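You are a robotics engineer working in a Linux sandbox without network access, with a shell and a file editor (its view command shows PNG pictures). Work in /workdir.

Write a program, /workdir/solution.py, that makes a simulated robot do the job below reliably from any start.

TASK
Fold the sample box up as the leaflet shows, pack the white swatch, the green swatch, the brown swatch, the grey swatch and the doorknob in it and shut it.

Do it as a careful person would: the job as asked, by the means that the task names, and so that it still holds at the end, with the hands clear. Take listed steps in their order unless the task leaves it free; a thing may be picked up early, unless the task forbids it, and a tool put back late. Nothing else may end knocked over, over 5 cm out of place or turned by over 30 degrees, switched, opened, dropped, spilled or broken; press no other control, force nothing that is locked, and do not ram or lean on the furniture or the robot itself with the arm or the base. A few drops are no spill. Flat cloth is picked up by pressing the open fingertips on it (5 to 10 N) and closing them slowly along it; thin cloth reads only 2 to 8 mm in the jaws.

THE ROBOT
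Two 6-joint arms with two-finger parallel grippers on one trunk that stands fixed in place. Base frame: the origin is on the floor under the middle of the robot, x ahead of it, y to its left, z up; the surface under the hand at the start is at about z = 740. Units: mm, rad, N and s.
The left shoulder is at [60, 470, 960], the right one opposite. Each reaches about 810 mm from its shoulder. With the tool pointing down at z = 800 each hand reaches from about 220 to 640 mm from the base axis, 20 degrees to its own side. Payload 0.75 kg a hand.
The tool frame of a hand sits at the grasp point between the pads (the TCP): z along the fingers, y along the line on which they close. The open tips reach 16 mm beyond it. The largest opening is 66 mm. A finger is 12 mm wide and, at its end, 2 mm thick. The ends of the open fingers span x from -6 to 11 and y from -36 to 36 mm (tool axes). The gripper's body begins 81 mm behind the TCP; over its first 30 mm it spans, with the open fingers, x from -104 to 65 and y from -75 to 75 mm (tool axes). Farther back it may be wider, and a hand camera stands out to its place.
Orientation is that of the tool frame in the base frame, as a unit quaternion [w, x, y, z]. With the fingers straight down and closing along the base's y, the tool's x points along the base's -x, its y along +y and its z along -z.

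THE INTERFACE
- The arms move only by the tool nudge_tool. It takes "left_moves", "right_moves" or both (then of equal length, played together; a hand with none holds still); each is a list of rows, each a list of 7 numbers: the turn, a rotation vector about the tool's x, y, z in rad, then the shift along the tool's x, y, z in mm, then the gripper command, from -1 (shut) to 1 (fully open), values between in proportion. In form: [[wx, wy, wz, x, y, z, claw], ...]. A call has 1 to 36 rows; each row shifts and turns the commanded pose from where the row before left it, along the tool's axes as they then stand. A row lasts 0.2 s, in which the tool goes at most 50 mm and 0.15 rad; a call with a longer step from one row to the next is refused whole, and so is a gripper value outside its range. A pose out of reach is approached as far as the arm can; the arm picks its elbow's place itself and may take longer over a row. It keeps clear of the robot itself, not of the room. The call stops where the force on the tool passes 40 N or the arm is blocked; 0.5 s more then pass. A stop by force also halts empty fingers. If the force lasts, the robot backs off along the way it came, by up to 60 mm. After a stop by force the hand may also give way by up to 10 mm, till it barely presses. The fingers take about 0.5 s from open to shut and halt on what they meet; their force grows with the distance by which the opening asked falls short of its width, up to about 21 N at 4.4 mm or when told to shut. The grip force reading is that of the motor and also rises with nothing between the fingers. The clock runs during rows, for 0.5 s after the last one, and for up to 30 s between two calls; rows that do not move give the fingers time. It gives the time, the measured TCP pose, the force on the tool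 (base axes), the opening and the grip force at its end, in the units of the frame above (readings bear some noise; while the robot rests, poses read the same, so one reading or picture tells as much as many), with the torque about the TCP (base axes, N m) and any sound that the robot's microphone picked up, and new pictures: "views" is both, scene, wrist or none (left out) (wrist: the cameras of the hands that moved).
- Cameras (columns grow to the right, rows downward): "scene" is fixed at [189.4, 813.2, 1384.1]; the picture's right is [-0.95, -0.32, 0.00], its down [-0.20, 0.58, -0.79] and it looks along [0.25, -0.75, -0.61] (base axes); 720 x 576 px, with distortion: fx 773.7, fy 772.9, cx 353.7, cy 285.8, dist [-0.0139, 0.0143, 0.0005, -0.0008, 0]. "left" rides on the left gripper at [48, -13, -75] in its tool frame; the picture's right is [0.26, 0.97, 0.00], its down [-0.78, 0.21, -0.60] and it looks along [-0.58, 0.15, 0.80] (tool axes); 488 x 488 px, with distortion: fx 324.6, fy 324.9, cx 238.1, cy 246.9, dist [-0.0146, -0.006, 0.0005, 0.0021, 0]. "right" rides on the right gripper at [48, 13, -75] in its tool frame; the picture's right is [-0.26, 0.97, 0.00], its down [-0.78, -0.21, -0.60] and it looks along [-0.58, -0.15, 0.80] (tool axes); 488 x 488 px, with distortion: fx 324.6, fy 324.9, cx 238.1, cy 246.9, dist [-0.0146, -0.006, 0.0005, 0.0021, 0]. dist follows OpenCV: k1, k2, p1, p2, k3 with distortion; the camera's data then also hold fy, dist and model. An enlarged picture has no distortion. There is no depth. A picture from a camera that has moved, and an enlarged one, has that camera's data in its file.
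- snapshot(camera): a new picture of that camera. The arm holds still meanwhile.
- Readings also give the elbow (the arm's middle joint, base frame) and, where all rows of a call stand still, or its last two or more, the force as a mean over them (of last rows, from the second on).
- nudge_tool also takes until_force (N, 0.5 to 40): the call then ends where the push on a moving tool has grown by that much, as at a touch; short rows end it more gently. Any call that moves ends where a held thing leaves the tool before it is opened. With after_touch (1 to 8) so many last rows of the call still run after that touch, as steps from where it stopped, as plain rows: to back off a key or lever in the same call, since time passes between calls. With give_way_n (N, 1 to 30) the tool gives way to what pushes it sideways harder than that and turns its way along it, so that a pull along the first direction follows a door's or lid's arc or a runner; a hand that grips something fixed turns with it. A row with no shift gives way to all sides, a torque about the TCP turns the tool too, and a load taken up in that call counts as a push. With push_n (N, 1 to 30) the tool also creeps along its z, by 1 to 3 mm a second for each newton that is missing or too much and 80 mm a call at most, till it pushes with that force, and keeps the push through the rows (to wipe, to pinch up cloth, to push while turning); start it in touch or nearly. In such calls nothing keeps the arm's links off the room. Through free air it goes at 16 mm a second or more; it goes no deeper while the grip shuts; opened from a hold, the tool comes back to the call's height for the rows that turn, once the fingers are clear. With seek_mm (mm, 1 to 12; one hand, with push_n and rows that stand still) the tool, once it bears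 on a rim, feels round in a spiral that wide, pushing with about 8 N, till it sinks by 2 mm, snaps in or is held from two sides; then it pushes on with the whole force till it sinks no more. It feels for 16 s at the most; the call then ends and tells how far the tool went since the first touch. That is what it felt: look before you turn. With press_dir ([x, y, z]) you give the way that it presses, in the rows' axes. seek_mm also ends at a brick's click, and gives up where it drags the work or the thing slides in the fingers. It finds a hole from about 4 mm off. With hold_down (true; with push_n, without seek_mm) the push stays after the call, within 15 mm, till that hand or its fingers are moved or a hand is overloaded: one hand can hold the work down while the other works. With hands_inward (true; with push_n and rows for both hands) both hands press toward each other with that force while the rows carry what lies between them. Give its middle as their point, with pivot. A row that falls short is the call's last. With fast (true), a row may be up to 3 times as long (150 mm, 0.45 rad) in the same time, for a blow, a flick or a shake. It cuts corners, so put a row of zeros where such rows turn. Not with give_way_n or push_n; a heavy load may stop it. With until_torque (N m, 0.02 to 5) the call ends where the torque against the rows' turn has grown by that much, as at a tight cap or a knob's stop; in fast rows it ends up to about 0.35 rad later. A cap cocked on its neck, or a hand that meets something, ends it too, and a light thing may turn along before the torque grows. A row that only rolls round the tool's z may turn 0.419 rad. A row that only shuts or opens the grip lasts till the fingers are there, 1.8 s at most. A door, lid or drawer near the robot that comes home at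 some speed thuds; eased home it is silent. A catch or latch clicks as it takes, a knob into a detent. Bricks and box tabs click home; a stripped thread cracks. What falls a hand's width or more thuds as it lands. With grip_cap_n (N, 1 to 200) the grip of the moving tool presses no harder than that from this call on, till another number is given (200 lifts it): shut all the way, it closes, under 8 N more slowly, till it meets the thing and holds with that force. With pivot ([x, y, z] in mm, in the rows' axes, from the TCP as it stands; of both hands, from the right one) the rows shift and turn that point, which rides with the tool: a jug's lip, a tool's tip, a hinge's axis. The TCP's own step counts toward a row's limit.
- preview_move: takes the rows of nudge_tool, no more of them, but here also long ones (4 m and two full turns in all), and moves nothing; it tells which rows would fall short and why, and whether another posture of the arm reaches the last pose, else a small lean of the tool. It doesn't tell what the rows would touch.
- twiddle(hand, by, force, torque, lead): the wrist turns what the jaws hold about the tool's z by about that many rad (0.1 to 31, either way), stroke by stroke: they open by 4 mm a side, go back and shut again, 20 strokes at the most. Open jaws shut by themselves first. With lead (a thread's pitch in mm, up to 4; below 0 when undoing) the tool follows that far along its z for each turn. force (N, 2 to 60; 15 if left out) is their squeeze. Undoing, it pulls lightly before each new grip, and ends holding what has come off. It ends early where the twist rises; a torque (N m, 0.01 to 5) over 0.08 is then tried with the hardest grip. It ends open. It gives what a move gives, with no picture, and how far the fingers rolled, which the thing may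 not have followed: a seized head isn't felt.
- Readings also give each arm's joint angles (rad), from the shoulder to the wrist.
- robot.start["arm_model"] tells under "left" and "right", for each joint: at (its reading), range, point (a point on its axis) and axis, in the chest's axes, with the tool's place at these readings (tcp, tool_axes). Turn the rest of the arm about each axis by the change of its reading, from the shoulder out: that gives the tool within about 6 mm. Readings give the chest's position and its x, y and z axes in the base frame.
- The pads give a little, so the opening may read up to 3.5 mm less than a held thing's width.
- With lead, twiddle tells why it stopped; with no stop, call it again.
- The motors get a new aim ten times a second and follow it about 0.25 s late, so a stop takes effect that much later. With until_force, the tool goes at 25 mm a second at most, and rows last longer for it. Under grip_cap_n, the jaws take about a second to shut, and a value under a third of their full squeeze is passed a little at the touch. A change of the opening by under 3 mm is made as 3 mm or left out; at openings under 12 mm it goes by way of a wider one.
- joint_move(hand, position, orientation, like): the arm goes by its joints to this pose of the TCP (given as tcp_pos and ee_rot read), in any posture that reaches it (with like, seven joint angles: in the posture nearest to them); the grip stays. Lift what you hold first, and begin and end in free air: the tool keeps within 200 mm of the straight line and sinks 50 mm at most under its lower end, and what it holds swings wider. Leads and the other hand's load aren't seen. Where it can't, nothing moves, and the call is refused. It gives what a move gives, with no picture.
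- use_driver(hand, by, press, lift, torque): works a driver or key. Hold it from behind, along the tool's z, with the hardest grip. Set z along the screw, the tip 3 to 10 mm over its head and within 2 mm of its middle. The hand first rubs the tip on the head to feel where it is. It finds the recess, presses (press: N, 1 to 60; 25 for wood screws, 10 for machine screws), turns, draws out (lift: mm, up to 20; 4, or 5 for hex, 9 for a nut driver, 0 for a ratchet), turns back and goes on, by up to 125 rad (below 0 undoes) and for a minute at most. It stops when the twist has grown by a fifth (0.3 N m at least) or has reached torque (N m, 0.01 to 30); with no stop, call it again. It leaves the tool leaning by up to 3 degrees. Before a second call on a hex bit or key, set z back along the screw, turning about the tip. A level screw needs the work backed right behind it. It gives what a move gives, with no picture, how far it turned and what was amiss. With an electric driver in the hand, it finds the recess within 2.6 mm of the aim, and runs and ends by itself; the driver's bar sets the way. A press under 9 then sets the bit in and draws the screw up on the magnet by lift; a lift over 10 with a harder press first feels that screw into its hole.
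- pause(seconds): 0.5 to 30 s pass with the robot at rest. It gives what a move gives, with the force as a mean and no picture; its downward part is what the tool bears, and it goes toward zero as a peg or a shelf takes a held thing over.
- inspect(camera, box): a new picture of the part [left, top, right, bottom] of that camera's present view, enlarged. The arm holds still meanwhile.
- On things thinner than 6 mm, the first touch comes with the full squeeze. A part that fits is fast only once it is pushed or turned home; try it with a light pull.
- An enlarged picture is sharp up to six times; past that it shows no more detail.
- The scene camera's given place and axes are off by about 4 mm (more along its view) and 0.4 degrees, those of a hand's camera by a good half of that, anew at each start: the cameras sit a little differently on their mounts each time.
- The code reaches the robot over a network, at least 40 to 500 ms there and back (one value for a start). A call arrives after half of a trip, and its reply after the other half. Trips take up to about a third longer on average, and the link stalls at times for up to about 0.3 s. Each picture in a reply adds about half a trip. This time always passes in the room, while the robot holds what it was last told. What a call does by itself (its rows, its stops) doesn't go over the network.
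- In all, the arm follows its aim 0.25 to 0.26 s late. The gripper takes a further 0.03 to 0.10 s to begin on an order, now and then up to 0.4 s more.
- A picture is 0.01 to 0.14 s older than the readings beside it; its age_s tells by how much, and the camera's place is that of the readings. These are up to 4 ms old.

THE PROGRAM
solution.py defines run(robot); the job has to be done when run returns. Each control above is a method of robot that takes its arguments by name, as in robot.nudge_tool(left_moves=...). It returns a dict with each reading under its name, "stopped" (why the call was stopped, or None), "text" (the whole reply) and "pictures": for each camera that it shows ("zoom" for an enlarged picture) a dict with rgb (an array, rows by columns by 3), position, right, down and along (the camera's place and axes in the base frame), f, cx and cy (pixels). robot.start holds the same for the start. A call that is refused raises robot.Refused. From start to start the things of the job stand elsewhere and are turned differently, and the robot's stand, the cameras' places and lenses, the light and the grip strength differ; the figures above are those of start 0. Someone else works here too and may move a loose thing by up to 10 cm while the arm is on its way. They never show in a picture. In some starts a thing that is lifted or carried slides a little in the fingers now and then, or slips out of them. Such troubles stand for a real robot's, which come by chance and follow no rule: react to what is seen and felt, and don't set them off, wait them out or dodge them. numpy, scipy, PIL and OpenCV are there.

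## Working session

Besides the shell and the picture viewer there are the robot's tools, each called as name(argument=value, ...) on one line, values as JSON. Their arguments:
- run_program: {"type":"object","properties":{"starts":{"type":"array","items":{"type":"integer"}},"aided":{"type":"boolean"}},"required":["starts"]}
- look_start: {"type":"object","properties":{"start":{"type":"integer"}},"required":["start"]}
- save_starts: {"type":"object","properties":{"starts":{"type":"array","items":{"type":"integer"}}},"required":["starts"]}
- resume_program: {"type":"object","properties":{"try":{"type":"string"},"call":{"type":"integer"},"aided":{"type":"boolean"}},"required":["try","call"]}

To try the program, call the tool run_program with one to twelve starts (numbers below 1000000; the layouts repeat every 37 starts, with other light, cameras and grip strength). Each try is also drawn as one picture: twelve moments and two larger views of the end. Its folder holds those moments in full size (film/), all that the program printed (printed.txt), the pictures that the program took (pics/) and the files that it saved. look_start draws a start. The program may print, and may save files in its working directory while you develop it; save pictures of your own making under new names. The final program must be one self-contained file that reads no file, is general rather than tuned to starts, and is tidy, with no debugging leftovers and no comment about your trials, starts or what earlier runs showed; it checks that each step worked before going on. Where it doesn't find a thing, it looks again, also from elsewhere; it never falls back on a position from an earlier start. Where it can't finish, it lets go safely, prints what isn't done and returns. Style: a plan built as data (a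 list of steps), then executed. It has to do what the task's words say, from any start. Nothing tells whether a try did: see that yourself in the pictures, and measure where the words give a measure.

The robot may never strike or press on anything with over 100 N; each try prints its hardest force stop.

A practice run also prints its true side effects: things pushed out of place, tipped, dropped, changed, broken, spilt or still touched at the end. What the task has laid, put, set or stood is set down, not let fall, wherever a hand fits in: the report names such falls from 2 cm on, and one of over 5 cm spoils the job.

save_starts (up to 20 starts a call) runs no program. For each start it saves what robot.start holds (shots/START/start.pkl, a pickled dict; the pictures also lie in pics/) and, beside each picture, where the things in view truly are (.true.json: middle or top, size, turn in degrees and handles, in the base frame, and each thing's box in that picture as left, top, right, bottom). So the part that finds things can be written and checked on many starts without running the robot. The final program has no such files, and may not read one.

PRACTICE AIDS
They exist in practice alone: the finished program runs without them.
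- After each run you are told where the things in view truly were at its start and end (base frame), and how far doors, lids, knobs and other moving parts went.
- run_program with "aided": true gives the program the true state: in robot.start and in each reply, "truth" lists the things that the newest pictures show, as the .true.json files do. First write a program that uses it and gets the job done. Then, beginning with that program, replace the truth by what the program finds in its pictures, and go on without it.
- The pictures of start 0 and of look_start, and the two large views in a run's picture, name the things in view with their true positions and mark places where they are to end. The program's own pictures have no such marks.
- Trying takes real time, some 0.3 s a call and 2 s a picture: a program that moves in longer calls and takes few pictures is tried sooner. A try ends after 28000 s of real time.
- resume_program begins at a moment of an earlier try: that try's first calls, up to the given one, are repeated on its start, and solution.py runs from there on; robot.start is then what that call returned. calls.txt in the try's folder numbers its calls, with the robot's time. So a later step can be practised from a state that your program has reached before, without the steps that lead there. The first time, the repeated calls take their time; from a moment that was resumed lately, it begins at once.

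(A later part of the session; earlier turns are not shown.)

```bash
cd /workdir && cat src/d_sight.py
```

```text
# ---------------------------------------------------------------------------- seeing the box

class Shot:
    """A picture without its distortion, with the joint readings of the arm that took it."""

    def __init__(self, name, picture, q=None):
        self.name, self.q, self.given = name, q, camera_frame(picture)
        self.focal = np.array([picture['f'], picture.get('fy', picture['f'])])
        self.centre = np.array([picture['cx'], picture['cy']])
        lens = np.vstack([np.c_[np.diag(self.focal), self.centre], [0, 0, 1]])
        rgb = np.asarray(picture['rgb'])
        maps = cv2.initUndistortRectifyMap(lens, np.array(picture.get('dist', [0.0] * 5), float), None,
                                           lens, rgb.shape[1::-1], cv2.CV_32FC1)
        self.rgb = cv2.remap(rgb.astype('f4'), *maps, cv2.INTER_LINEAR, borderMode=cv2.BORDER_REPLICATE)
        soft = cv2.GaussianBlur(self.rgb, (0, 0), 0.8)
        self.redness = (soft[..., 0] - soft[..., 1]) / (soft.sum(-1) + 20)

    def pixels(self, seen):
        """Where points, given in the camera's frame, lie in the picture."""
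        return seen[..., :2] / np.maximum(seen[..., 2:], 1) * self.focal + self.centre

    def slopes(self, blur=1.0):
        """The gradients, to the right and downward, of the colours' logarithms with their hue stressed."""
        soft = np.log(cv2.GaussianBlur(self.rgb, (0, 0), blur) + 8)
        soft = 3 * soft - 2 * soft.mean(2, keepdims=True)
        return cv2.Sobel(soft, cv2.CV_32F, 1, 0) / 8, cv2.Sobel(soft, cv2.CV_32F, 0, 1) / 8


def sample(image, pixels, outside=np.nan):
    rows = pixels.reshape(len(pixels), -1, 2).astype('f4')
    values = cv2.remap(image, rows, None, cv2.INTER_LINEAR, borderValue=[outside] * 3)
    return values.reshape(pixels.shape[:-1] + image.shape[2:])


def contrast(shot, slopes, points, directions):
    """How each colour changes across edges, given in the camera's frame."""
    pixels = shot.pixels(points)
    along = shot.pixels(points + directions) - pixels
    along /= norm(along)[..., None] + 1e-9
    return sample(slopes[0], pixels, 0) * along[..., 1:] - sample(slopes[1], pixels, 0) * along[..., :1]


def climb(score, centre, spans, rounds=3, count=7):
    """The best place of a score on ever finer grids, and the score there."""
    grid = np.array(list(itertools.product(np.linspace(-1, 1, count), repeat=len(spans)))) * spans
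    for _ in range(rounds):
        scores = score(centre + grid)
        centre, grid = centre + grid[scores.argmax()], grid * 2.4 / (count - 1)
    return centre, scores.max()


def clip_near(polygon, depth=15):
    """The part of a polygon that lies in front of the camera."""
    kept = []
    for a, b in zip(polygon, np.roll(polygon, -1, 0)):
        if a[2] >= depth:
            kept.append(a)
        if (a[2] - depth) * (b[2] - depth) < 0:
            kept.append(a + (b - a) * (depth - a[2]) / (b[2] - a[2]))
    return np.array(kept)


def outline_of(box, shot, camera):
    """The box's mask in a picture, and points on its outline with their outward normals there."""
    mask, parts = np.zeros(shot.redness.shape, 'u1'), []
    for index, (name, panel) in enumerate(PANELS.items()):
        frame = inverse(camera) @ box.panel(name)
        for height in (0, CARD):
            face = place(frame, np.c_[panel.outline, np.full(len(panel.outline), height)])
            face = face if face[:, 2].min() > 15 else clip_near(face)
            if len(face):
                cv2.fillPoly(mask, [np.round(shot.pixels(face) * 8).astype('i4')], 1, shift=3)
        edges = EDGES[name]
        parts.append(np.c_[edges[:, :2] @ frame[:3, :2].T + frame[:3, 3], edges[:, 2:4] @ frame[:3, :2].T,
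                           np.tile([*frame[:3, 2] * CARD, index], (len(edges), 1)), edges[:, 4]])
    rows = np.vstack(parts)
    rows = rows[rows[:, 2] > 30]
    along = shot.pixels(rows[:, :3] + rows[:, 3:6]) - shot.pixels(rows[:, :3])
    normal = along[:, ::-1] * [-1, 1] / (norm(along)[:, None] + 1e-9)
    rows, normal = np.vstack([rows, rows]), np.vstack([normal, -normal])
    inner, outer = rows[:, :3], rows[:, :3] + rows[:, 6:9]
    farther = ((shot.pixels(outer) - shot.pixels(inner)) * normal).sum(1) > 0
    points = np.where(farther[:, None], outer, inner)
    beyond = shot.pixels(points)[:, None] + normal[:, None] * np.array([2, 4, 6.5])[:, None]
    bare = (sample(mask.astype('f4'), beyond) < 0.3).all(1)
    bare &= np.tile(norm(along) * inner[:len(along), 2] > 0.15 * shot.focal[0], 2)
    return mask > 0, points[bare], normal[bare], rows[bare, 9].astype(int), rows[bare, 10]


def find_edges(cardness, pixels, normal, reach):
    """How far along each normal the card gives way to the table; NaN where it does not."""
    steps = np.arange(-np.ceil(reach.max()) - 6, np.ceil(reach.max()) + 6.01, 0.5)
    values = sample(cardness, pixels[:, None] + normal[:, None] * steps[:, None])

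    def at(offset):
        return values[:, 12 + offset:values.shape[1] - 12 + offset]

    steps = steps[12:-12]
    drop = np.nan_to_num(at(-2) - at(2))
    fits = (at(-5) + at(-8) + at(-11) > 1.1) & (at(5) + at(8) + at(11) < -1.1)
    score = drop * (fits & (np.abs(steps) <= reach[:, None]))
    best = np.argmax(score * (1 - 0.4 * np.abs(steps) / reach[:, None]), 1)
    near = np.clip(best[:, None] + np.arange(-3, 4), 0, len(steps) - 1)
    weight = np.take_along_axis(drop, near, 1)
    weight = np.maximum(weight - 0.5 * weight.max(1, keepdims=True), 0) + 1e-9
    found = score[np.arange(len(best)), best] > 0.35
    return np.where(found, (steps[near] * weight).sum(1) / weight.sum(1), np.nan)


def edge_slopes(box, shot, camera, points, normal, owners):
    """How each outline point moves along its normal with the camera, the box's spot and each fold."""
    lens = normal * shot.focal / points[:, 2:]
    slope = np.c_[lens, -(lens * points[:, :2]).sum(1) / points[:, 2]]
    pull, where = slope @ camera[:3, :3].T, place(camera, points)
    creases = np.array([box.crease(name) for name in HINGES])
    swing = np.cross(where[:, None] - creases[:, :3, 3], pull[:, None])
    return np.c_[np.cross(slope, points), -slope, pull[:, :2],
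                 np.cross(where - box.frame[:3, 3], pull)[:, 2],
                 (swing * creases[:, :3, 0]).sum(2) * LINEAGE[owners] * DEG]


Fit = namedtuple('Fit', 'change doubt cover matched agreement mask')


class Belief:
    """A Gaussian estimate of the arms' and the scene camera's errors, the box's spot and its folds.

    Each picture refines all of them together, from the outline of the card against the table.
    """
    SLOT = {'left': slice(0, 21), 'right': slice(21, 42), 'scene': slice(42, 48)}
    SPOT = slice(48, 51)
    FOLD = {name: 51 + k for k, name in enumerate(HINGES)}
    SPREAD = np.r_[Arm.SPREAD, Arm.SPREAD, [0.4 * DEG] * 3, 4, 4, 7, 60, 60, 20 * DEG, [0.2] * len(HINGES)]
    SHAKE = np.r_[[0.07 * DEG] * 3, [0.35] * 3, np.zeros(3 + len(HINGES))]

    def __init__(self, reply):
        self.mean = np.zeros(len(self.SPREAD))
        self.mean[self.SPOT] = 420, 50, 0
        self.doubt = np.diag(self.SPREAD ** 2)
        self.arms = {hand: Arm(hand, reply, self.mean[self.SLOT[hand]]) for hand in HANDS}
        self.grey, self.gauged = dict.fromkeys(self.SLOT, 0.0), False

    def box(self, change=None):
        state = self.mean[self.SPOT.start:] + (0 if change is None else change)
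        return Box(state[:3], dict(zip(HINGES, state[3:])))

    def camera(self, shot, change=0):
        error = self.mean[self.SLOT[shot.name]] + change
        if shot.name == 'scene':
            return shot.given @ from_twist(error)
        return self.arms[shot.name].camera(shot.q, error)

    def cardness(self, shot):
        """1 for card, -1 for table and 0 for what is grey."""
        return (shot.redness - self.grey[shot.name]) / 0.037

    def expect(self, name, angle, spread):
        index = self.FOLD[name]
        self.mean[index], self.doubt[index], self.doubt[:, index] = angle, 0, 0
        self.doubt[index, index] = spread ** 2

    def spread(self, index):
        return np.sqrt(self.doubt[index, index])

    def forget(self):
        self.doubt = np.diag(self.SPREAD ** 2)

    def loosen(self, shift, turn):
        """The box may have slid this much, and the raised flaps have moved a little."""
        bent = np.abs(self.mean[self.SPOT.stop:]) > 3
        self.doubt += np.diag(np.r_[np.zeros(self.SPOT.start), shift, shift, turn * DEG, bent * 1.2] ** 2)

    def search(self, shot, shift, turn):
        """The change of the box's spot, within these bounds, with which it covers the most card."""
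        box, to_camera = self.box(), inverse(self.camera(shot))
        points = place(inverse(box.frame), box.points())[::2]
        votes = cv2.GaussianBlur(np.nan_to_num(np.clip(self.cardness(shot), -1, 1)), (0, 0), 2)
        best = np.zeros(3)
        for step, turn_step in ((14, 5 * DEG), (4, 1.5 * DEG)):
            line = np.arange(-np.ceil(shift / step), np.ceil(shift / step) + 1) * step
            shifts = best[:2] + np.array(list(itertools.product(line, line)))
            count, trials = np.ceil(turn * DEG / turn_step), []
            for yaw in best[2] + np.arange(-count, count + 1) * turn_step:
                seen = place(to_camera @ on_table(box.spot + [0, 0, yaw]), points)
                seen = seen + (shifts @ to_camera[:3, :2].T)[:, None]
                depth = np.maximum(seen[..., 2], 60)
                score = (sample(votes, shot.pixels(seen), 0) / depth ** 2).sum(1)
                trials.append((score.max(), *shifts[score.argmax()], yaw))
            best, shift, turn = np.array(max(trials)[1:]), step, turn_step / DEG
        return best

    def sensitivity(self, shot):
        """How the state moves what a picture depends on: its camera, the box's spot and the folds."""
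        slot, camera = self.SLOT[shot.name], self.camera(shot)
        matrix = np.eye(len(self.mean))[self.SPOT.start - 6:]
        matrix[:6] = 0
        matrix[:6, slot] = np.transpose([twist(camera, self.camera(shot, 1e-5 * nudge)) / 1e-5
                                         for nudge in np.eye(slot.stop - slot.start)])
        return matrix

    def fit(self, shot, prior, change):
        """Gauss-Newton fit of the box's outline to a picture, from a first guess of the change."""
        cardness, inverse_prior, doubt = self.cardness(shot), np.linalg.inv(prior), prior
        for widest in (40, 30, 22, 15, 10, 7, 5, 4, 3):
            camera, box = self.camera(shot) @ from_twist(change), self.box(change[6:])
            mask, points, normal, owners, tolerance = outline_of(box, shot, camera)
            if len(points) < 8:
                return Fit(change, prior, -np.inf, 0, 0, mask)
            slopes = edge_slopes(box, shot, camera, points, normal, owners)
            noise = np.hypot(0.7, tolerance * shot.focal[0] / points[:, 2])
            reach = np.clip(3 * np.sqrt(((slopes @ prior) * slopes).sum(1)), 3, widest) + noise
            miss = find_edges(cardness, shot.pixels(points), normal, reach)
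            found, miss, step = np.isfinite(miss), np.nan_to_num(miss), np.zeros(len(change))
            for _ in range(4):
                scale = np.maximum(reach / 4, noise)
                weight = found / (1 + ((miss - slopes @ step) / scale) ** 2) / (1.5 * scale) ** 2
                doubt = np.linalg.inv(slopes.T @ (slopes * weight[:, None]) + inverse_prior)
                step = doubt @ (slopes.T @ (weight * miss) - inverse_prior @ change)
            change = change + step
        matched = found & (np.abs(miss - slopes @ step) < 2 * noise)
        across = shot.pixels(points)[:, None] + normal[:, None] * (noise[:, None, None] + 3) * [[-1], [1]]
        sides = sample(cardness, across)
        wrong = ~matched & ((sides < -0.5).all(1) | (sides > 0.5).all(1))
        cover = np.nansum(np.clip(cardness[mask], -1, 1)) - 60 * change @ inverse_prior @ change
        return Fit(change, doubt, cover, matched.sum(), matched.sum() / (matched.sum() + wrong.sum() + 1), mask)

    def see(self, shot, guesses=(), search=None):
        """Takes in a picture if the box's outline fits it, and tells whether it did.

        `guesses` are other sets of fold angles to start from; `search` is a (shift, turn) within
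        which the box is looked for first.
        """
        matrix = self.sensitivity(shot)
        prior = matrix @ self.doubt @ matrix.T + np.diag(self.SHAKE ** 2)
        spots, folds = [np.zeros(3)] + ([self.search(shot, *search)] if search else []), self.box().folds
        starts = [np.r_[np.zeros(6), spot, [guess.get(name, now) - now for name, now in folds.items()]]
                  for spot in spots for guess in ({}, *guesses)]
        fit = max((self.fit(shot, prior, start) for start in starts), key=lambda fit: fit.cover)
        if fit.matched < (45 if search else 18) or fit.agreement < 0.8:
            return False
        gain = self.doubt @ matrix.T @ np.linalg.inv(prior)
        self.mean += gain @ fit.change
        self.doubt -= gain @ (prior - fit.doubt) @ gain.T
        self.doubt = (self.doubt + self.doubt.T) / 2
        self.learn_colours(shot, fit.mask)
        return True

    def see_fingertips(self, hand, shots):
        """Finds how a hand's camera sits on its mount, from its open fingers in some pictures."""
        to_camera, parts = inverse(self.arms[hand].mount), np.linspace(0.1, 0.9, 8)[:, None, None]
        corners = np.array([place(to_camera, (FINGERTIP + [0, OPEN / 2, 0]) * [1, side, 1]) for side in (-1, 1)])
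        starts, edges = corners[:, :-1].reshape(-1, 3), np.diff(corners, axis=1).reshape(-1, 3)
        points, directions = (starts + edges * parts).reshape(-1, 3), np.tile(edges / 15, (len(parts), 1))
        slopes = [shot.slopes() for shot in shots]

        def score(shifts):
            return sum(np.sqrt(norm(contrast(shot, slope, points - shifts[:, None], directions))).mean(1)
                       for shot, slope in zip(shots, slopes))

        shift = climb(score, np.zeros(3), [6.5, 6.5, 11], count=15)[0]
        matrix, end = np.zeros((3, len(self.mean))), self.SLOT[hand].stop
        matrix[:, end - 6:end] = np.c_[np.cross(np.eye(3), points.mean(0)).T, np.eye(3)]
        gain = self.doubt @ matrix.T @ np.linalg.inv(matrix @ self.doubt @ matrix.T + np.diag([0.1, 0.1, 0.5]))
        self.mean += gain @ (shift - matrix @ self.mean)
        self.doubt -= gain @ matrix @ self.doubt

    def learn_colours(self, shot, mask):
        cardness = self.cardness(shot)
        around = cv2.dilate(mask.astype('u1'), np.ones((41, 41))) > mask
        card, table = shot.redness[mask & (cardness > 0.3)], shot.redness[around & (cardness < -0.3)]
        if min(len(card), len(table)) > 3000:
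            middle = (np.median(card) + np.median(table)) / 2
            self.grey[shot.name] += 0.5 * (middle - self.grey[shot.name])
```

```bash
cd /workdir && cat src/e_rig.py src/g_steps.py harness.py build.py solution.py
```

```text
# ---------------------------------------------------------------------------- moving about

FINGER_BALLS = np.array([(0, 2, 11, 5), (0, 6, -3, 8), (-1, 11, -20, 13), (-3, 15, -42, 19), (-4, 14, -62, 20)])
HAND_BALLS = np.array([(0, -55, -87, 22), (0, -20, -87, 22), (0, 20, -87, 22), (0, 55, -87, 22),
                       (0, 0, -120, 36), (0, 0, -160, 36), (0, 0, -200, 42), (30, 0, -100, 15),
                       (-60, 0, -115, 28), (-95, 0, -117, 28)])
PLATFORM_EDGE, PLATFORM_TOP, EASEL_FOOT, EASEL_HALF_WIDTH = 180, 833, 615, 345
PLATFORM = np.array([(x, y, PLATFORM_TOP) for x, y in ((-200, -620), (184, -620), (184, 620), (-200, 620))])
SIGHT_LEAN = 17.5 * DEG
HOME = {hand: pose(aim(DOWN, [-1, 0, 0]), [290, 0.8 * SHOULDER[hand][1], 980]) for hand in HANDS}


def body(arm, tool, q, width):
    """Rows of (x, y, z, radius): balls that fill a hand and its arm."""
    finger = FINGER_BALLS + [0, width / 2, 0, 0]
    hand = np.vstack([finger, finger * [1, -1, 1, 1], HAND_BALLS, [54, arm.mount[1, 3], -85, 16]])
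    shoulder, elbow, wrist = chain(arm.hand, q)[1][1:4]
    parts = np.array([0.2, 0.4, 0.6, 0.8, 1])[:, None]
    return np.vstack([np.c_[place(tool, hand[:, :3]), hand[:, 3]],
                      np.c_[wrist + (elbow - wrist) * parts, [48, 48, 35, 35, 45]],
                      np.c_[elbow + (shoulder - elbow) * parts, [45] * 5]])


def gap(balls, others):
    if not len(others):
        return np.inf
    return (cdist(balls[:, :3], others[:, :3]) - balls[:, 3:] - others[:, 3]).min()


def room(balls, easel=EASEL_FOOT):
    """The least gap between some balls and the robot's platform, the table and the leaflet's easel."""
    x, y, z, radius = balls.T
    platform = np.hypot(np.maximum(x - PLATFORM_EDGE, 0), np.maximum(z - PLATFORM_TOP, 0)) - radius
    leaflet = np.maximum(easel + 0.3 * (z - TABLE) - x, np.abs(y) - EASEL_HALF_WIDTH) - radius
    return min(platform.min(), leaflet.min(), (z - TABLE - radius + 8)[radius > 10].min())


def standing_card(box, skip=()):
    points = box.points(skip)
    points = points[points[:, 2] > TABLE + 10]
    return np.c_[points, np.full(len(points), CARD / 2)]


def as_way(item):
    return item if isinstance(item, Way) else Way(item)


Choice = namedtuple('Choice', 'cost hand option balls')


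class Rig:
    """Moves the arms about the room and keeps the belief up to date."""

    def __init__(self, robot):
        self.robot, self.reply = robot, robot.start
        self.belief = Belief(robot.start)
        self.arms = self.belief.arms
        self.holder, self.carrier = None, None

    @property
    def box(self):
        return self.belief.box()

    def take(self, reply):
        self.reply = reply
        for hand, arm in self.arms.items():
            arm.q = read_joints(reply, hand)

    def width(self, hand):
        return self.reply[f'{hand}_width']

    def body(self, hand):
        arm = self.arms[hand]
        return body(arm, arm.tool(), arm.q, self.width(hand))

    def wait(self, seconds):
        self.take(self.robot.pause(seconds=seconds))

    def send(self, hand, rows, **options):
        self.take(self.robot.nudge_tool(**{f'{hand}_moves': rows}, **options))

    def move(self, hand, *ways, step=30, hold=1, free=False, grip=200):
        """Takes a hand through waypoints. `free` says that it touches nothing at the end."""
        arm, idle = self.arms[hand], self.arms[OTHER[hand]]
        plan = arm.schedule([as_way(way) for way in ways], step)
        plan, done, before = plan + plan[-1:] * hold, 0, arm.q
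        arm.set_off()
        while done < len(plan):
            rows, owners, idle_at = [], [], idle.q
            while done < len(plan) and len(rows) <= 31:
                rows += arm.rows_to(*plan[done])
                owners += [done] * (len(rows) - len(owners))
                done += 1
            self.send(hand, rows, grip_cap_n=grip)
            reason = self.reply['stopped']
            if reason:
                row = re.search(r'row (\d+)', reason)
                done = owners[min(int(row.group(1)), len(owners)) - 1] if row else owners[-1]
                sag, friction = droop(hand, arm.q)
                play = np.abs(arm.play + friction)
                arm.stopped(np.clip(plan[max(done - 1, 0)][0], arm.q + sag - play, arm.q + sag + play))
                arm.target, arm.force = arm.q, np.zeros(3)
                idle.stopped(idle_at)
                self.send(idle.hand, idle.rows_to(idle.target, idle.width, idle.force))
                if 'left the tool' not in reason:
                    raise Trouble(f'the {hand} hand met something hard')
                if self.carrier == hand:
                    raise Trouble(f'something slipped out of the {hand} hand')
        if norm(arm.goal()[:3, 3] - arm.tool()[:3, 3]) > 20:
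            raise Trouble(f'the {hand} hand did not get where it was sent')
        arm.learn(before, free)

    def press(self, hand, force):
        """Leans on what the hand touches, from where it is."""
        self.arms[hand].target = self.arms[hand].q
        self.move(hand, Way(force=DOWN * force, rows=3))

    def land(self, hand, tool, force):
        self.move(hand, raised(tool, 14), free=True)
        self.move(hand, raised(tool, -1), step=4)
        self.press(hand, min(force, 10))
        if force > 10:
            self.press(hand, force)

    def leave(self, hand, height):
        """Takes the load off the hand where it is, and lifts it."""
        arm = self.arms[hand]
        arm.target, tool = arm.q, arm.tool()
        self.holder = None if self.holder == hand else self.holder
        self.move(hand, Way(tool, rows=2), Way(raised(tool, 8), step=5), raised(tool, height))

    def rate(self, hand, path, width, clear_of, card, easel):
        """What a path costs in joint range and room, and the balls that it sweeps; None if it won't do."""
        arm, ways = self.arms[hand], [as_way(way) for way in path]
        joints = [arm.joints(way.tool) for way in ways]
        if any(q is None for q in joints):
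            return None
        joints = np.array(joints)
        margin = min((joints - JOINT_MIN).min(), (JOINT_MAX - joints).min(),
                     joints[:, 4].min() - 0.15, (joints[:, 2].min() - 0.35) / 2) / DEG
        if margin < 1 or np.abs(np.diff(joints, axis=0)).max(initial=0) > 2:
            return None
        balls = np.vstack([body(arm, way.tool, q, width if way.width is None else way.width)
                           for way, q in zip(ways, joints)])
        gaps = np.array([room(balls, easel), gap(balls, clear_of), gap(balls, card)])
        if (gaps < [-10, 5, -6]).any():
            return None
        return 0.6 * max(15 - margin, 0) + np.maximum([20, 40, 10] - gaps, 0) @ [1, 0.5, 2], balls

    def choose(self, hands, options, path, width=OPEN, clear_of=(), card=(), easel=EASEL_FOOT):
        """The hand and the option, of a dict of options and their costs, whose path is the easiest."""
        if self.holder:
            clear_of = np.vstack([np.reshape(clear_of, (-1, 4)), self.body(self.holder)])
        best = None
        for option, cost in sorted(options.items(), key=lambda entry: entry[1]):
            if best and cost >= best.cost:
                break
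            ways = path(*option)
            for hand in hands:
                rating = hand != self.holder and self.rate(hand, ways, width, clear_of, card, easel)
                if rating and (not best or cost + rating[0] < best.cost):
                    best = Choice(cost + rating[0], hand, option, rating[1])
        if not best:
            raise Trouble('there is no way to reach the place')
        return best

    def route(self, hand, goal, rise):
        """Frames that lead to the goal by the joints, that far above its higher end."""
        arm, ends = self.arms[hand], []
        top = max(arm.goal()[2, 3], goal[2, 3]) + rise
        for end in (arm.goal(), goal):
            high = raised(end, top - end[2, 3])
            ends.append(high if rise and arm.joints(high) is not None else end)
        first, last = (arm.joints(end) for end in ends)
        if first is None or last is None:
            raise Trouble(f'the {hand} arm cannot reach that far')
        frames, floor = [], min(end[2, 3] for end in ends)
        for part in np.linspace(0, 1, int(np.abs(last - first).max() / 0.2) + 3):
            frame = arm.tool(first + (last - first) * part)
            lifted = raised(frame, max(floor - frame[2, 3], 0))
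            frames.append(frame if arm.joints(lifted) is None else lifted)
        return frames[1:] if not rise else frames + [goal]

    def travel(self, hand, goal, width=None):
        """Takes a hand to a frame through free air, and the other one out of its way."""
        arm, other, card = self.arms[hand], OTHER[hand], standing_card(self.box)
        span = max(arm.width, width or 0)

        def swept(frames):
            balls = [body(arm, frame, arm.joints(frame), span) for frame in frames]
            if self.carrier == hand:
                balls += [[*place(frame, [0, y, 8]), 16] for frame in frames for y in (-25, 0, 25)]
                balls += [[*place(frame, [x, 0, 8]), 16] for frame in frames for x in (-30, 30)]
            return np.vstack(balls)

        def gaps(frames):
            balls = swept(frames)
            return np.array([room(balls), gap(balls, card), gap(balls, self.body(other))])

        routes = [self.route(hand, goal, rise) for rise in (0, 30, 70, 130)]
        self.make_room(hand, swept(routes[0]))
        wanted = np.minimum([15, 15, 30], gaps([arm.goal(), goal]) - 3)
        lack = [max((wanted - gaps(frames)).max(), 0) for frames in routes]
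        if min(lack) > 15:
            raise Trouble(f'the {hand} arm has no free way')
        self.move(hand, *[Way(frame, width) for frame in routes[np.argmin(lack)]], step=40, free=True)

    def park(self, hand):
        if norm(self.arms[hand].goal()[:3, 3] - HOME[hand][:3, 3]) > 30:
            self.travel(hand, HOME[hand])

    def make_room(self, hand, balls):
        other = OTHER[hand]
        if other != self.holder and not np.array_equal(self.arms[other].goal(), HOME[other]):
            if gap(balls, self.body(other)) < 45:
                self.park(other)

    def shot(self, name, reply=None):
        """A picture of a camera, new unless a reply is given, with the robot itself blanked out."""
        reply = reply or self.robot.snapshot(camera=name)
        shot = Shot(name, reply['pictures'][name], self.arms[name].q if name in HANDS else None)
        to_camera, robot = inverse(self.belief.camera(shot)), np.zeros(shot.redness.shape, 'u1')
        for hand, arm in self.arms.items():
            if hand == name:
                for side in (-1, 1):
                    corners = (FINGER + [0, self.width(hand) / 2, 0]) * [1, side, 1]
                    pixels = shot.pixels(place(to_camera @ arm.tool(), corners))
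                    cv2.fillConvexPoly(robot, cv2.convexHull(pixels.astype('i4')), 1)
                continue
            for *centre, radius in self.body(hand):
                seen = place(to_camera, centre)
                if seen[2] > radius + 20:
                    size = int((radius + 6) * shot.focal[0] / seen[2])
                    cv2.circle(robot, shot.pixels(seen).astype(int).tolist(), size, 1, -1)
        slab = clip_near(place(to_camera, PLATFORM))
        if len(slab):
            cv2.fillConvexPoly(robot, shot.pixels(slab).astype('i4'), 1)
        margin = 11 if name == 'scene' or self.belief.gauged else 35
        shot.redness[cv2.dilate(robot, np.ones((margin, margin))) > 0] = np.nan
        return shot

    def view(self, hand, target, distance, roll=None, tilt=10):
        """Takes a picture in whose open part the target lies, from about that roll and tilt."""
        arm = self.arms[hand]
        heading = np.arctan2(*(target - SHOULDER[hand])[1::-1])

        def path(lean, turn, length):
            line = rot_z(heading) @ rot_y(np.pi - lean * DEG)
            axes = line @ rot_z(turn * DEG) @ rot_y(SIGHT_LEAN)
            return [pose(axes, target - line[:, 2] * length - axes @ arm.mount[:3, 3])]

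        roll = np.clip(arm.q[5] / DEG, -60, 60) if roll is None else roll
        options = {(tilt + lean, roll + turn, distance + more): abs(lean) / 8 + abs(turn) / 15 + abs(more) / 20
                   for lean in (-15, 0, 10, 20, 35) for turn in (-90, -45, 0, 45, 90) for more in (-40, 0, 60)}
        choice = self.choose([hand], options, path, card=standing_card(self.box))
        self.travel(hand, path(*choice.option)[0], OPEN)
        return self.shot(hand)

    def look(self, hand, guesses=()):
        """Refines the box's place and folds from where the hand is; tells whether the box was seen."""
        self.belief.loosen(3, 1)
        return self.belief.see(self.shot(hand), guesses)


# ---------------------------------------------------------------------------- getting ready

GAUGING_VIEWS = [((0, 60), 330, 0, 10), ((-100, 90), 230, -90, 0), ((100, 90), 250, 90, 25),
                 ((-30, 130), 200, 0, 25)]


def gauge(job):
    """Finds the blank, and from pictures of it how far the arms and the cameras are off."""
    belief, shots = job.belief, []

    def take_in(shot):
        lost = belief.spread(belief.SPOT.start) > 20
        belief.see(shot, search=(160, 50) if lost else (50, 12))
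        shots.append(shot)

    belief.forget()
    take_in(job.shot('scene'))
    for hand in HANDS:
        for (u, v), distance, roll, tilt in GAUGING_VIEWS:
            u, v, roll = (u, v, roll) if hand == 'left' else (u, -110 - v, -roll)
            take_in(job.view(hand, place(job.box.frame, [u, v, 0]), distance, roll, tilt))
        job.park(hand)
    belief.forget()
    for hand in HANDS:
        belief.see_fingertips(hand, [shot for shot in shots if shot.name == hand])
    fitting = [shot.name for shot in shots if belief.see(shot)]
    if any(fitting.count(hand) < len(GAUGING_VIEWS) - 1 for hand in HANDS):
        raise Trouble('the pictures of the blank do not agree')
    belief.gauged = True
"""dev hooks round sol.py: logging against truth, recording, resume"""
import sol,pickle,copy,time,os,glob
from sol import *
np.set_printoptions(precision=1,suppress=True,linewidth=200)
TRUE={'right side':'near side','left side':'far side','right front ear':'near front ear','left front ear':'far front ear','right back ear':'near back ear','left back ear':'far back ear','front wall':'front','wall top':'top','inner wall':'inner','back wall':'back','lid':'lid','right lid wing':'near wing','left lid wing':'far wing','lid flap':'tuck'}
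SH={'near side':'nS','far side':'fS','near front ear':'nFE','far front ear':'fFE','near back ear':'nBE','far back ear':'fBE','front':'F','top':'T','inner':'I','back':'B','lid':'L','near wing':'nW','far wing':'fW','tuck':'LF'}
class Spy:
    def __init__(s,robot): s.robot,s.start,s.Refused,s.truth,s.fresh,s.calls,s.clock=robot,robot.start,robot.Refused,{},{},0,robot.start['clock']; s.note(robot.start)
    def note(s,r):
        s.fresh={t['name']:t for t in r.get('truth',[])}; s.truth.update(s.fresh); s.last=r; s.clock=r.get('clock',s.clock)
        for l in r['text'].split('\n'):
            if l.startswith('heard') or l.startswith('stopped in'): log('   !',l[:90])
    def __getattr__(s,n):
        def call(**k):
            r=getattr(s.robot,n)(**k); s.calls+=1; s.note(r); return r
        return call
    def spot(s):
        b=s.truth.get('sample box'); return None if b is None else np.array([*b['centre'][:2],(b['yaw']%360-180)*DEG])
    def folds(s,fresh=True):
        T=s.fresh if fresh else s.truth; return {n:T['sample box '+k]['now'] for k,n in TRUE.items() if 'sample box '+k in T}
    def brief(s):
        b=s.spot(); return '' if b is None else 'box(%.0f,%.0f,%.0f,t%s) '%(b[0],b[1],b[2]/DEG,s.truth['sample box']['tilt'])+' '.join('%s=%.0f'%(SH[n],a) for n,a in s.folds().items() if abs(a)>1.5)
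LOG=[]; SPY=[None]; REC=[]
def log(*a):
    LOG.append(' '.join(str(x) for x in a))
    with open('log.txt','a') as f: f.write(LOG[-1]+'\n')
def lean_shot(sh):
    c=copy.copy(sh); c.rgb=np.clip(sh.rgb,0,255).astype('u1'); c.redness=np.isnan(sh.redness); return c
def fat_shot(c):
    sh=copy.copy(c); sh.rgb=c.rgb.astype('f4'); soft=cv2.GaussianBlur(sh.rgb,(0,0),.8); sh.redness=(soft[...,0]-soft[...,1])/(soft.sum(-1)+20); sh.redness[c.redness]=np.nan; return sh
def record(kind,belief,shot,extra=None):
    os.makedirs('rec',exist_ok=True); spy=SPY[0]
    pickle.dump(dict(kind=kind,belief=belief,shot=lean_shot(shot),truth=dict(spy.truth),fresh=list(spy.fresh),extra=extra,call=spy.calls),open('rec/%03d.pkl'%len(REC),'wb')); REC.append(kind); return len(REC)-1
see0,fit0=Belief.see,Belief.fit; FITS=[]
def fit(s,*a): FITS.append(fit0(s,*a)); return FITS[-1]
def see(s,shot,guesses=(),search=None):
    spy=SPY[0]
    if spy is None: return see0(s,shot,guesses,search)
    k=record('see',copy.deepcopy(s),shot,(guesses,search)); FITS.clear(); ok=see0(s,shot,guesses,search); f=max(FITS,key=lambda f:f.cover); b=s.box(); t=spy.spot()
    bad=' '.join('%s %.0f/%.0f~%.0f'%(SH[n],b.folds[n],a,s.spread(s.FOLD[n])) for n,a in spy.folds().items() if abs(a-b.folds[n])>2.5)
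    log('    see#%d %s %s n%d a%.2f'%(k,shot.name[0],'ok' if ok else 'NO',f.matched,f.agreement),'' if t is None else (b.spot-t)*[1,1,1/DEG],bad); return ok
Belief.see,Belief.fit=see,fit
def begin(robot):
    SPY[0]=Spy(robot); return SPY[0]
import glob
open('/workdir/sol.py','w').write(''.join(open(f).read() for f in sorted(glob.glob('/workdir/src/*.py'))).rstrip()+'\n')
import sys; sys.path.insert(0,'/workdir')
from harness import *
def run(robot):
    t0=time.time(); spy=begin(robot); job=Rig(spy); gauge(job); B=job.belief
    log('gauged',spy.clock,[(a.error[:6]/DEG).round(1) for a in job.arms.values()])
    record('survey',copy.deepcopy(B),job.shot('scene'))
    for h,s in (('left',1),('right',-1)):
        for x,y in ((290,400),(450,380),(600,380)):
            record('survey',copy.deepcopy(B),job.view(h,np.array([x,s*(y+40*(s<0)),TABLE]),340,0))
        for n,t in list(spy.truth.items()):
            if 'box' not in n and ('swatch' in n or 'knob' in n) and t['centre'][1]*s>0:
                sh=job.view(h,np.array(t['centre']),170,None,5); record('hover',copy.deepcopy(B),sh,n)
        job.park(h)
    print('clock',spy.clock,'real',round(time.time()-t0),time.strftime('%H:%M:%S'))
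```

```bash
cd /workdir && cat src/d_things.py t11.py t12.py dbg.py mont.py
```

```text
# ---------------------------------------------------------------------------- seeing the things

KNOB = 'doorknob'
THINGS = ('white swatch', 'green swatch', 'brown swatch', 'grey swatch', KNOB)
SWATCH_SIZE, KNOB_RADIUS, KNOB_WAIST = np.array([75.0, 50, 18]), 16.0, 7.0
Thing = namedtuple('Thing', 'name spot score')


def ring(radius, count):
    turns = np.arange(count) * 2 * np.pi / count
    return np.c_[np.cos(turns), np.sin(turns), np.zeros(count)] * radius


def swatch_rim(margin=0):
    """Points along the four sides of a swatch's top, as (side, point, xyz)."""
    corners = np.array([(1, 1, 2), (-1, 1, 2), (-1, -1, 2), (1, -1, 2)]) * (SWATCH_SIZE / 2 + [margin, margin, 0])
    parts = np.linspace(0.12, 0.88, 8)[:, None]
    return np.array([a + (b - a) * parts for a, b in zip(corners, np.roll(corners, -1, 0))])


def knob_rim(margin=0):
    return ring(KNOB_RADIUS + margin, 24).reshape(6, 4, 3) + [0, 0, KNOB_WAIST]


def rim_of(name):
    return knob_rim if name == KNOB else swatch_rim


def footprint(name, spot, margin=0):
    return place(on_table(spot), rim_of(name)(margin).reshape(-1, 3))[:, :2]


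def grid(low, high, step):
    """Spots (x, y, 0) that cover a rectangle."""
    x, y = np.meshgrid(*[np.arange(lo, hi + 1, step) for lo, hi in zip(low, high)])
    return np.c_[x.ravel(), y.ravel(), np.zeros(x.size)]


class Sighting:
    """What one picture shows of the things that lie on the table, or on the box's floor."""

    def __init__(self, belief, shot, in_box=False):
        camera, self.box = belief.camera(shot), belief.box()
        self.shot, self.in_box, self.to_camera = shot, in_box, inverse(raised(camera, -CARD * in_box))
        scale = shot.focal[0] / (camera[2, 3] - TABLE)
        self.rough, self.fine = max(2.2, 2.4 * scale), max(0.9, 0.6 * scale)
        self.slopes = {blur: shot.slopes(blur) for blur in (self.rough, self.fine)}
        self.cardness, card = belief.cardness(shot), outline_of(self.box, shot, camera)[0]
        self.oddness = np.abs(self.cardness - 1.1) if in_box else self.cardness + 1
        self.oddness[card != in_box] = np.nan

    def seen(self, spots, points):
        """The points of a shape, laid at each of some spots (x, y, yaw), in the camera's frame."""
        spots = np.atleast_2d(spots)
        turned = (points[..., 0] + 1j * points[..., 1]).ravel() * np.exp(1j * spots[:, 2:])
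        heights = np.broadcast_to(points[..., 2].ravel() + TABLE, turned.shape)
        return place(self.to_camera, np.dstack([turned.real + spots[:, :1], turned.imag + spots[:, 1:2], heights]))

    def under(self, image, spots, points):
        return sample(image, self.shot.pixels(self.seen(spots, points)))

    def sharpness(self, spots, shape, blur):
        """How clearly all sides of a shape stand out at each spot."""
        points = self.seen(spots, shape)
        ahead = self.seen(spots, shape + np.gradient(shape, axis=1) / 10)
        sides = contrast(self.shot, self.slopes[blur], points, ahead - points).reshape(-1, *shape.shape)
        return np.exp(np.log(np.minimum(norm(sides.mean(2)) * blur, 0.25) + 1e-3).mean(1))

    def swatch_name(self, spot):
        top = np.vstack([swatch_rim(margin) for margin in (-5, -12, -19)])
        hue = np.median(self.under(self.cardness, spot, top))
        light = np.log(self.under(self.shot.rgb, spot, top).sum(2) + 8)
        if not -0.7 < hue < 1.2:
            return 'green swatch' if hue < 0 else 'brown swatch'
        return 'grey swatch' if np.median(np.abs(light - np.median(light))) > 0.035 else 'white swatch'

    def thing(self, seeds, rim):
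        """The thing with this rim that lies near some seeds, or None."""
        shape, turns = rim(), np.arange(0, np.pi, 10 * DEG) if rim is swatch_rim else [0]
        spots = np.array([(x, y, turn) for x, y in seeds[:, :2] for turn in turns])
        rough = spots[np.argsort(self.sharpness(spots, shape, self.rough))[-5:]]
        spans = [5, 5, 7 * DEG * (rim is swatch_rim)]
        spot, score = max((climb(lambda trial: self.sharpness(trial, shape, self.fine), start, spans)
                           for start in rough), key=lambda found: found[1])
        inner, around = self.under(self.cardness, spot, rim(-6)), self.under(self.oddness, spot, rim(20))
        alone = self.in_box or (around < 0.7).sum() > max(0.78 * np.isfinite(around).sum(), 10)
        if score < 0.07 or not alone or np.isnan(inner).any():
            return None
        if rim is swatch_rim:
            return Thing(self.swatch_name(spot), spot, score)
        return Thing(KNOB, spot, score) if np.median(inner) > 1.5 and score > 0.12 else None

    def things(self, low=(195, -690), high=(760, 690)):
        """The clearest thing of each name that lies in full view within these bounds."""
        spots, found = grid(low, high, 5), {}
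        odd = (self.under(self.oddness, spots, ring(4, 4) + [0, 0, 15]) > 0.55).sum(1) >= 3
        marks = spots[odd]
        if len(marks) and not self.in_box:
            around = self.under(self.oddness, marks, ring(62, 24))
            marks = marks[((around < 0.55).sum(1) >= 8) & ((around > 0.55).sum(1) <= 11)]
        while len(marks):
            cluster = norm(marks - marks[np.argmax((cdist(marks, marks) < 25).sum(1))]) < 35
            seeds = spots[cdist(spots, marks[cluster][::2]).min(1) < 22]
            thing = self.thing(seeds, swatch_rim) or self.thing(seeds, knob_rim)
            if thing:
                local = np.abs(place(inverse(on_table(thing.spot)), marks)[:, :2])
                cluster |= (local < np.abs(rim_of(thing.name)(16)).max((0, 1))[:2]).all(1)
                found[thing.name] = max(thing, found.get(thing.name, thing), key=lambda t: t.score)
            marks = marks[~cluster]
        return found
from dbg import *
import time,sys
class Fake:
    def __init__(s,st): s.start=st
t=n=0; good=miss=0
for s in range(40):
    st,tr=start(s); R=Rig(Fake(st)); B=R.belief
    shots=[R.shot(n,st) for n in ('scene',*HANDS)]
    ok=[B.see(sh,search=(160,50) if B.spread(48)>20 else (50,12)) for sh in shots]
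    if not ok[0]: print(s,'scene not ok')
    for sh,o in zip(shots,ok):
        if not o: continue
        t0=time.time(); S=Sighting(B,sh); F=S.things(); t+=time.time()-t0; n+=1
        for k in THINGS:
            if k not in tr: continue
            spot=np.r_[tr[k]['centre'][:2],tr[k]['yaw']*DEG]
            if k in F:
                e=norm(F[k].spot[:2]-spot[:2]); good+=e<25
                if e>25 or (k!=KNOB and abs(wrap(F[k].spot[2]-spot[2],np.pi))>8*DEG): print(s,sh.name,'WRONG',k,F[k].spot,spot,round(F[k].score,2))
            elif np.isfinite(S.under(S.cardness,spot,rim_of(k)(10))).all(): miss+=1; print(s,sh.name,'miss',k,spot)
print(t/n,good,miss)
from dbg import *
for f in sorted(glob.glob('runs/062*/rec/*.pkl')):
    d=pickle.load(open(f,'rb'))
    if d['kind']=='see': continue
    F=Sighting(d['belief'],fat_shot(d['shot'])).things(); tr=d['truth']
    print(f[9:16],f[-7:-4],d['shot'].name[0],d['extra'],' '.join('%s%s%.2f'%(k[:2]+k[3],np.r_[t.spot[:2]-tr[k]['centre'][:2],wrap(t.spot[2]/DEG-tr[k]['yaw'],180)*(k!=KNOB)].round().astype(int),t.score) for k,t in F.items()))
from sol import *
import json,pickle,glob
np.set_printoptions(precision=1,suppress=True,linewidth=200)
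def overlay(B,shot,change=None,gain=1):
    change=np.zeros(9+len(HINGES)) if change is None else change
    cam,box=B.camera(shot)@from_twist(change),B.box(change[6:])
    mask,pts,nrm,own,tol=outline_of(box,shot,cam)
    im=np.clip(shot.rgb*gain,0,255).astype('u1').copy()
    c=np.nan_to_num(np.clip(B.cardness(shot),-1.5,1.5)); im2=np.dstack([128+c*80,128-c*80,128+0*c]).astype('u1').copy()
    for p in shot.pixels(pts):
        if np.isfinite(p).all() and abs(p).max()<5000:
            for I in (im,im2): cv2.circle(I,tuple(np.round(p).astype(int)),1,(255,255,255) if I is im2 else (255,0,255),-1)
    return im,im2
def sheet(ims,cols,w,name='/tmp/a.png'):
    ims=[cv2.resize(i,(w,int(w*i.shape[0]/i.shape[1])),interpolation=cv2.INTER_AREA) for i in ims]; H=max(i.shape[0] for i in ims)
    ims=[np.pad(i,((0,H-i.shape[0]),(0,0),(0,0))) for i in ims]
    while len(ims)%cols: ims.append(ims[0]*0)
    cv2.imwrite(name,np.vstack([np.hstack(ims[k:k+cols]) for k in range(0,len(ims),cols)])[...,::-1])
def start(s):
    st=pickle.load(open(f'shots/{s}/start.pkl','rb')); tr={}
    for f in glob.glob(f'shots/{s}/pics/*.true.json'):
        j=json.load(open(f)); j=j if isinstance(j,list) else j.get('things',j)
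        for t in j: tr[t['name']]=t
    return st,tr
from harness import fat_shot
def load(run,k):
    d=pickle.load(open(glob.glob(f'runs/{run}*/rec/%03d.pkl'%k)[0],'rb')); d['shot']=fat_shot(d['shot']); return d
def refit(d):
    B=d['belief']; ok=B.see(d['shot'],*d['extra']) if d['kind']=='see' else None; return ok
def show(run,ks,cols=6,w=330,both=True):
    out=[]
    for k in ks:
        d=load(run,k); ok=refit(d); a,b=overlay(d['belief'],d['shot']); cv2.putText(a,f'{k} {ok}',(5,25),0,.9,(255,255,0),2); out+=[a,b] if both else [a]
    sheet(out,cols,w)
import cv2,numpy as np,glob,sys
# usage: mont.py run cols width names...
run=sys.argv[1]
if run=='last': run=sorted(glob.glob('runs/*'))[-1]
elif not run.startswith('runs'): run=sorted(glob.glob(f'runs/{run}*'))[-1]
cols=int(sys.argv[2]); W=int(sys.argv[3]); fs=[]
for n in sys.argv[4:]: fs+=sorted(glob.glob(f'{run}/pics/{n}.png') or glob.glob(f'{run}/film/{n}.png') or glob.glob(f'{run}/{n}.png'))
ims=[]
for f in fs:
    m=cv2.imread(f); k=W/m.shape[1]; m=cv2.resize(m,None,fx=k,fy=k,interpolation=cv2.INTER_AREA if k<1 else cv2.INTER_CUBIC)
    m=(255*(m/255.)**.8).astype('u1'); cv2.putText(m,f.split('/')[-1][:-4],(3,14),0,.5,(0,255,255),1); ims.append(m)
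H=max(m.shape[0] for m in ims); ims=[np.pad(m,((0,H-m.shape[0]),(0,W-m.shape[1]),(0,0))) for m in ims]
while len(ims)%cols: ims.append(ims[0]*0)
cv2.imwrite('/tmp/a.png',np.vstack([np.hstack(ims[i:i+cols]) for i in range(0,len(ims),cols)]))
```

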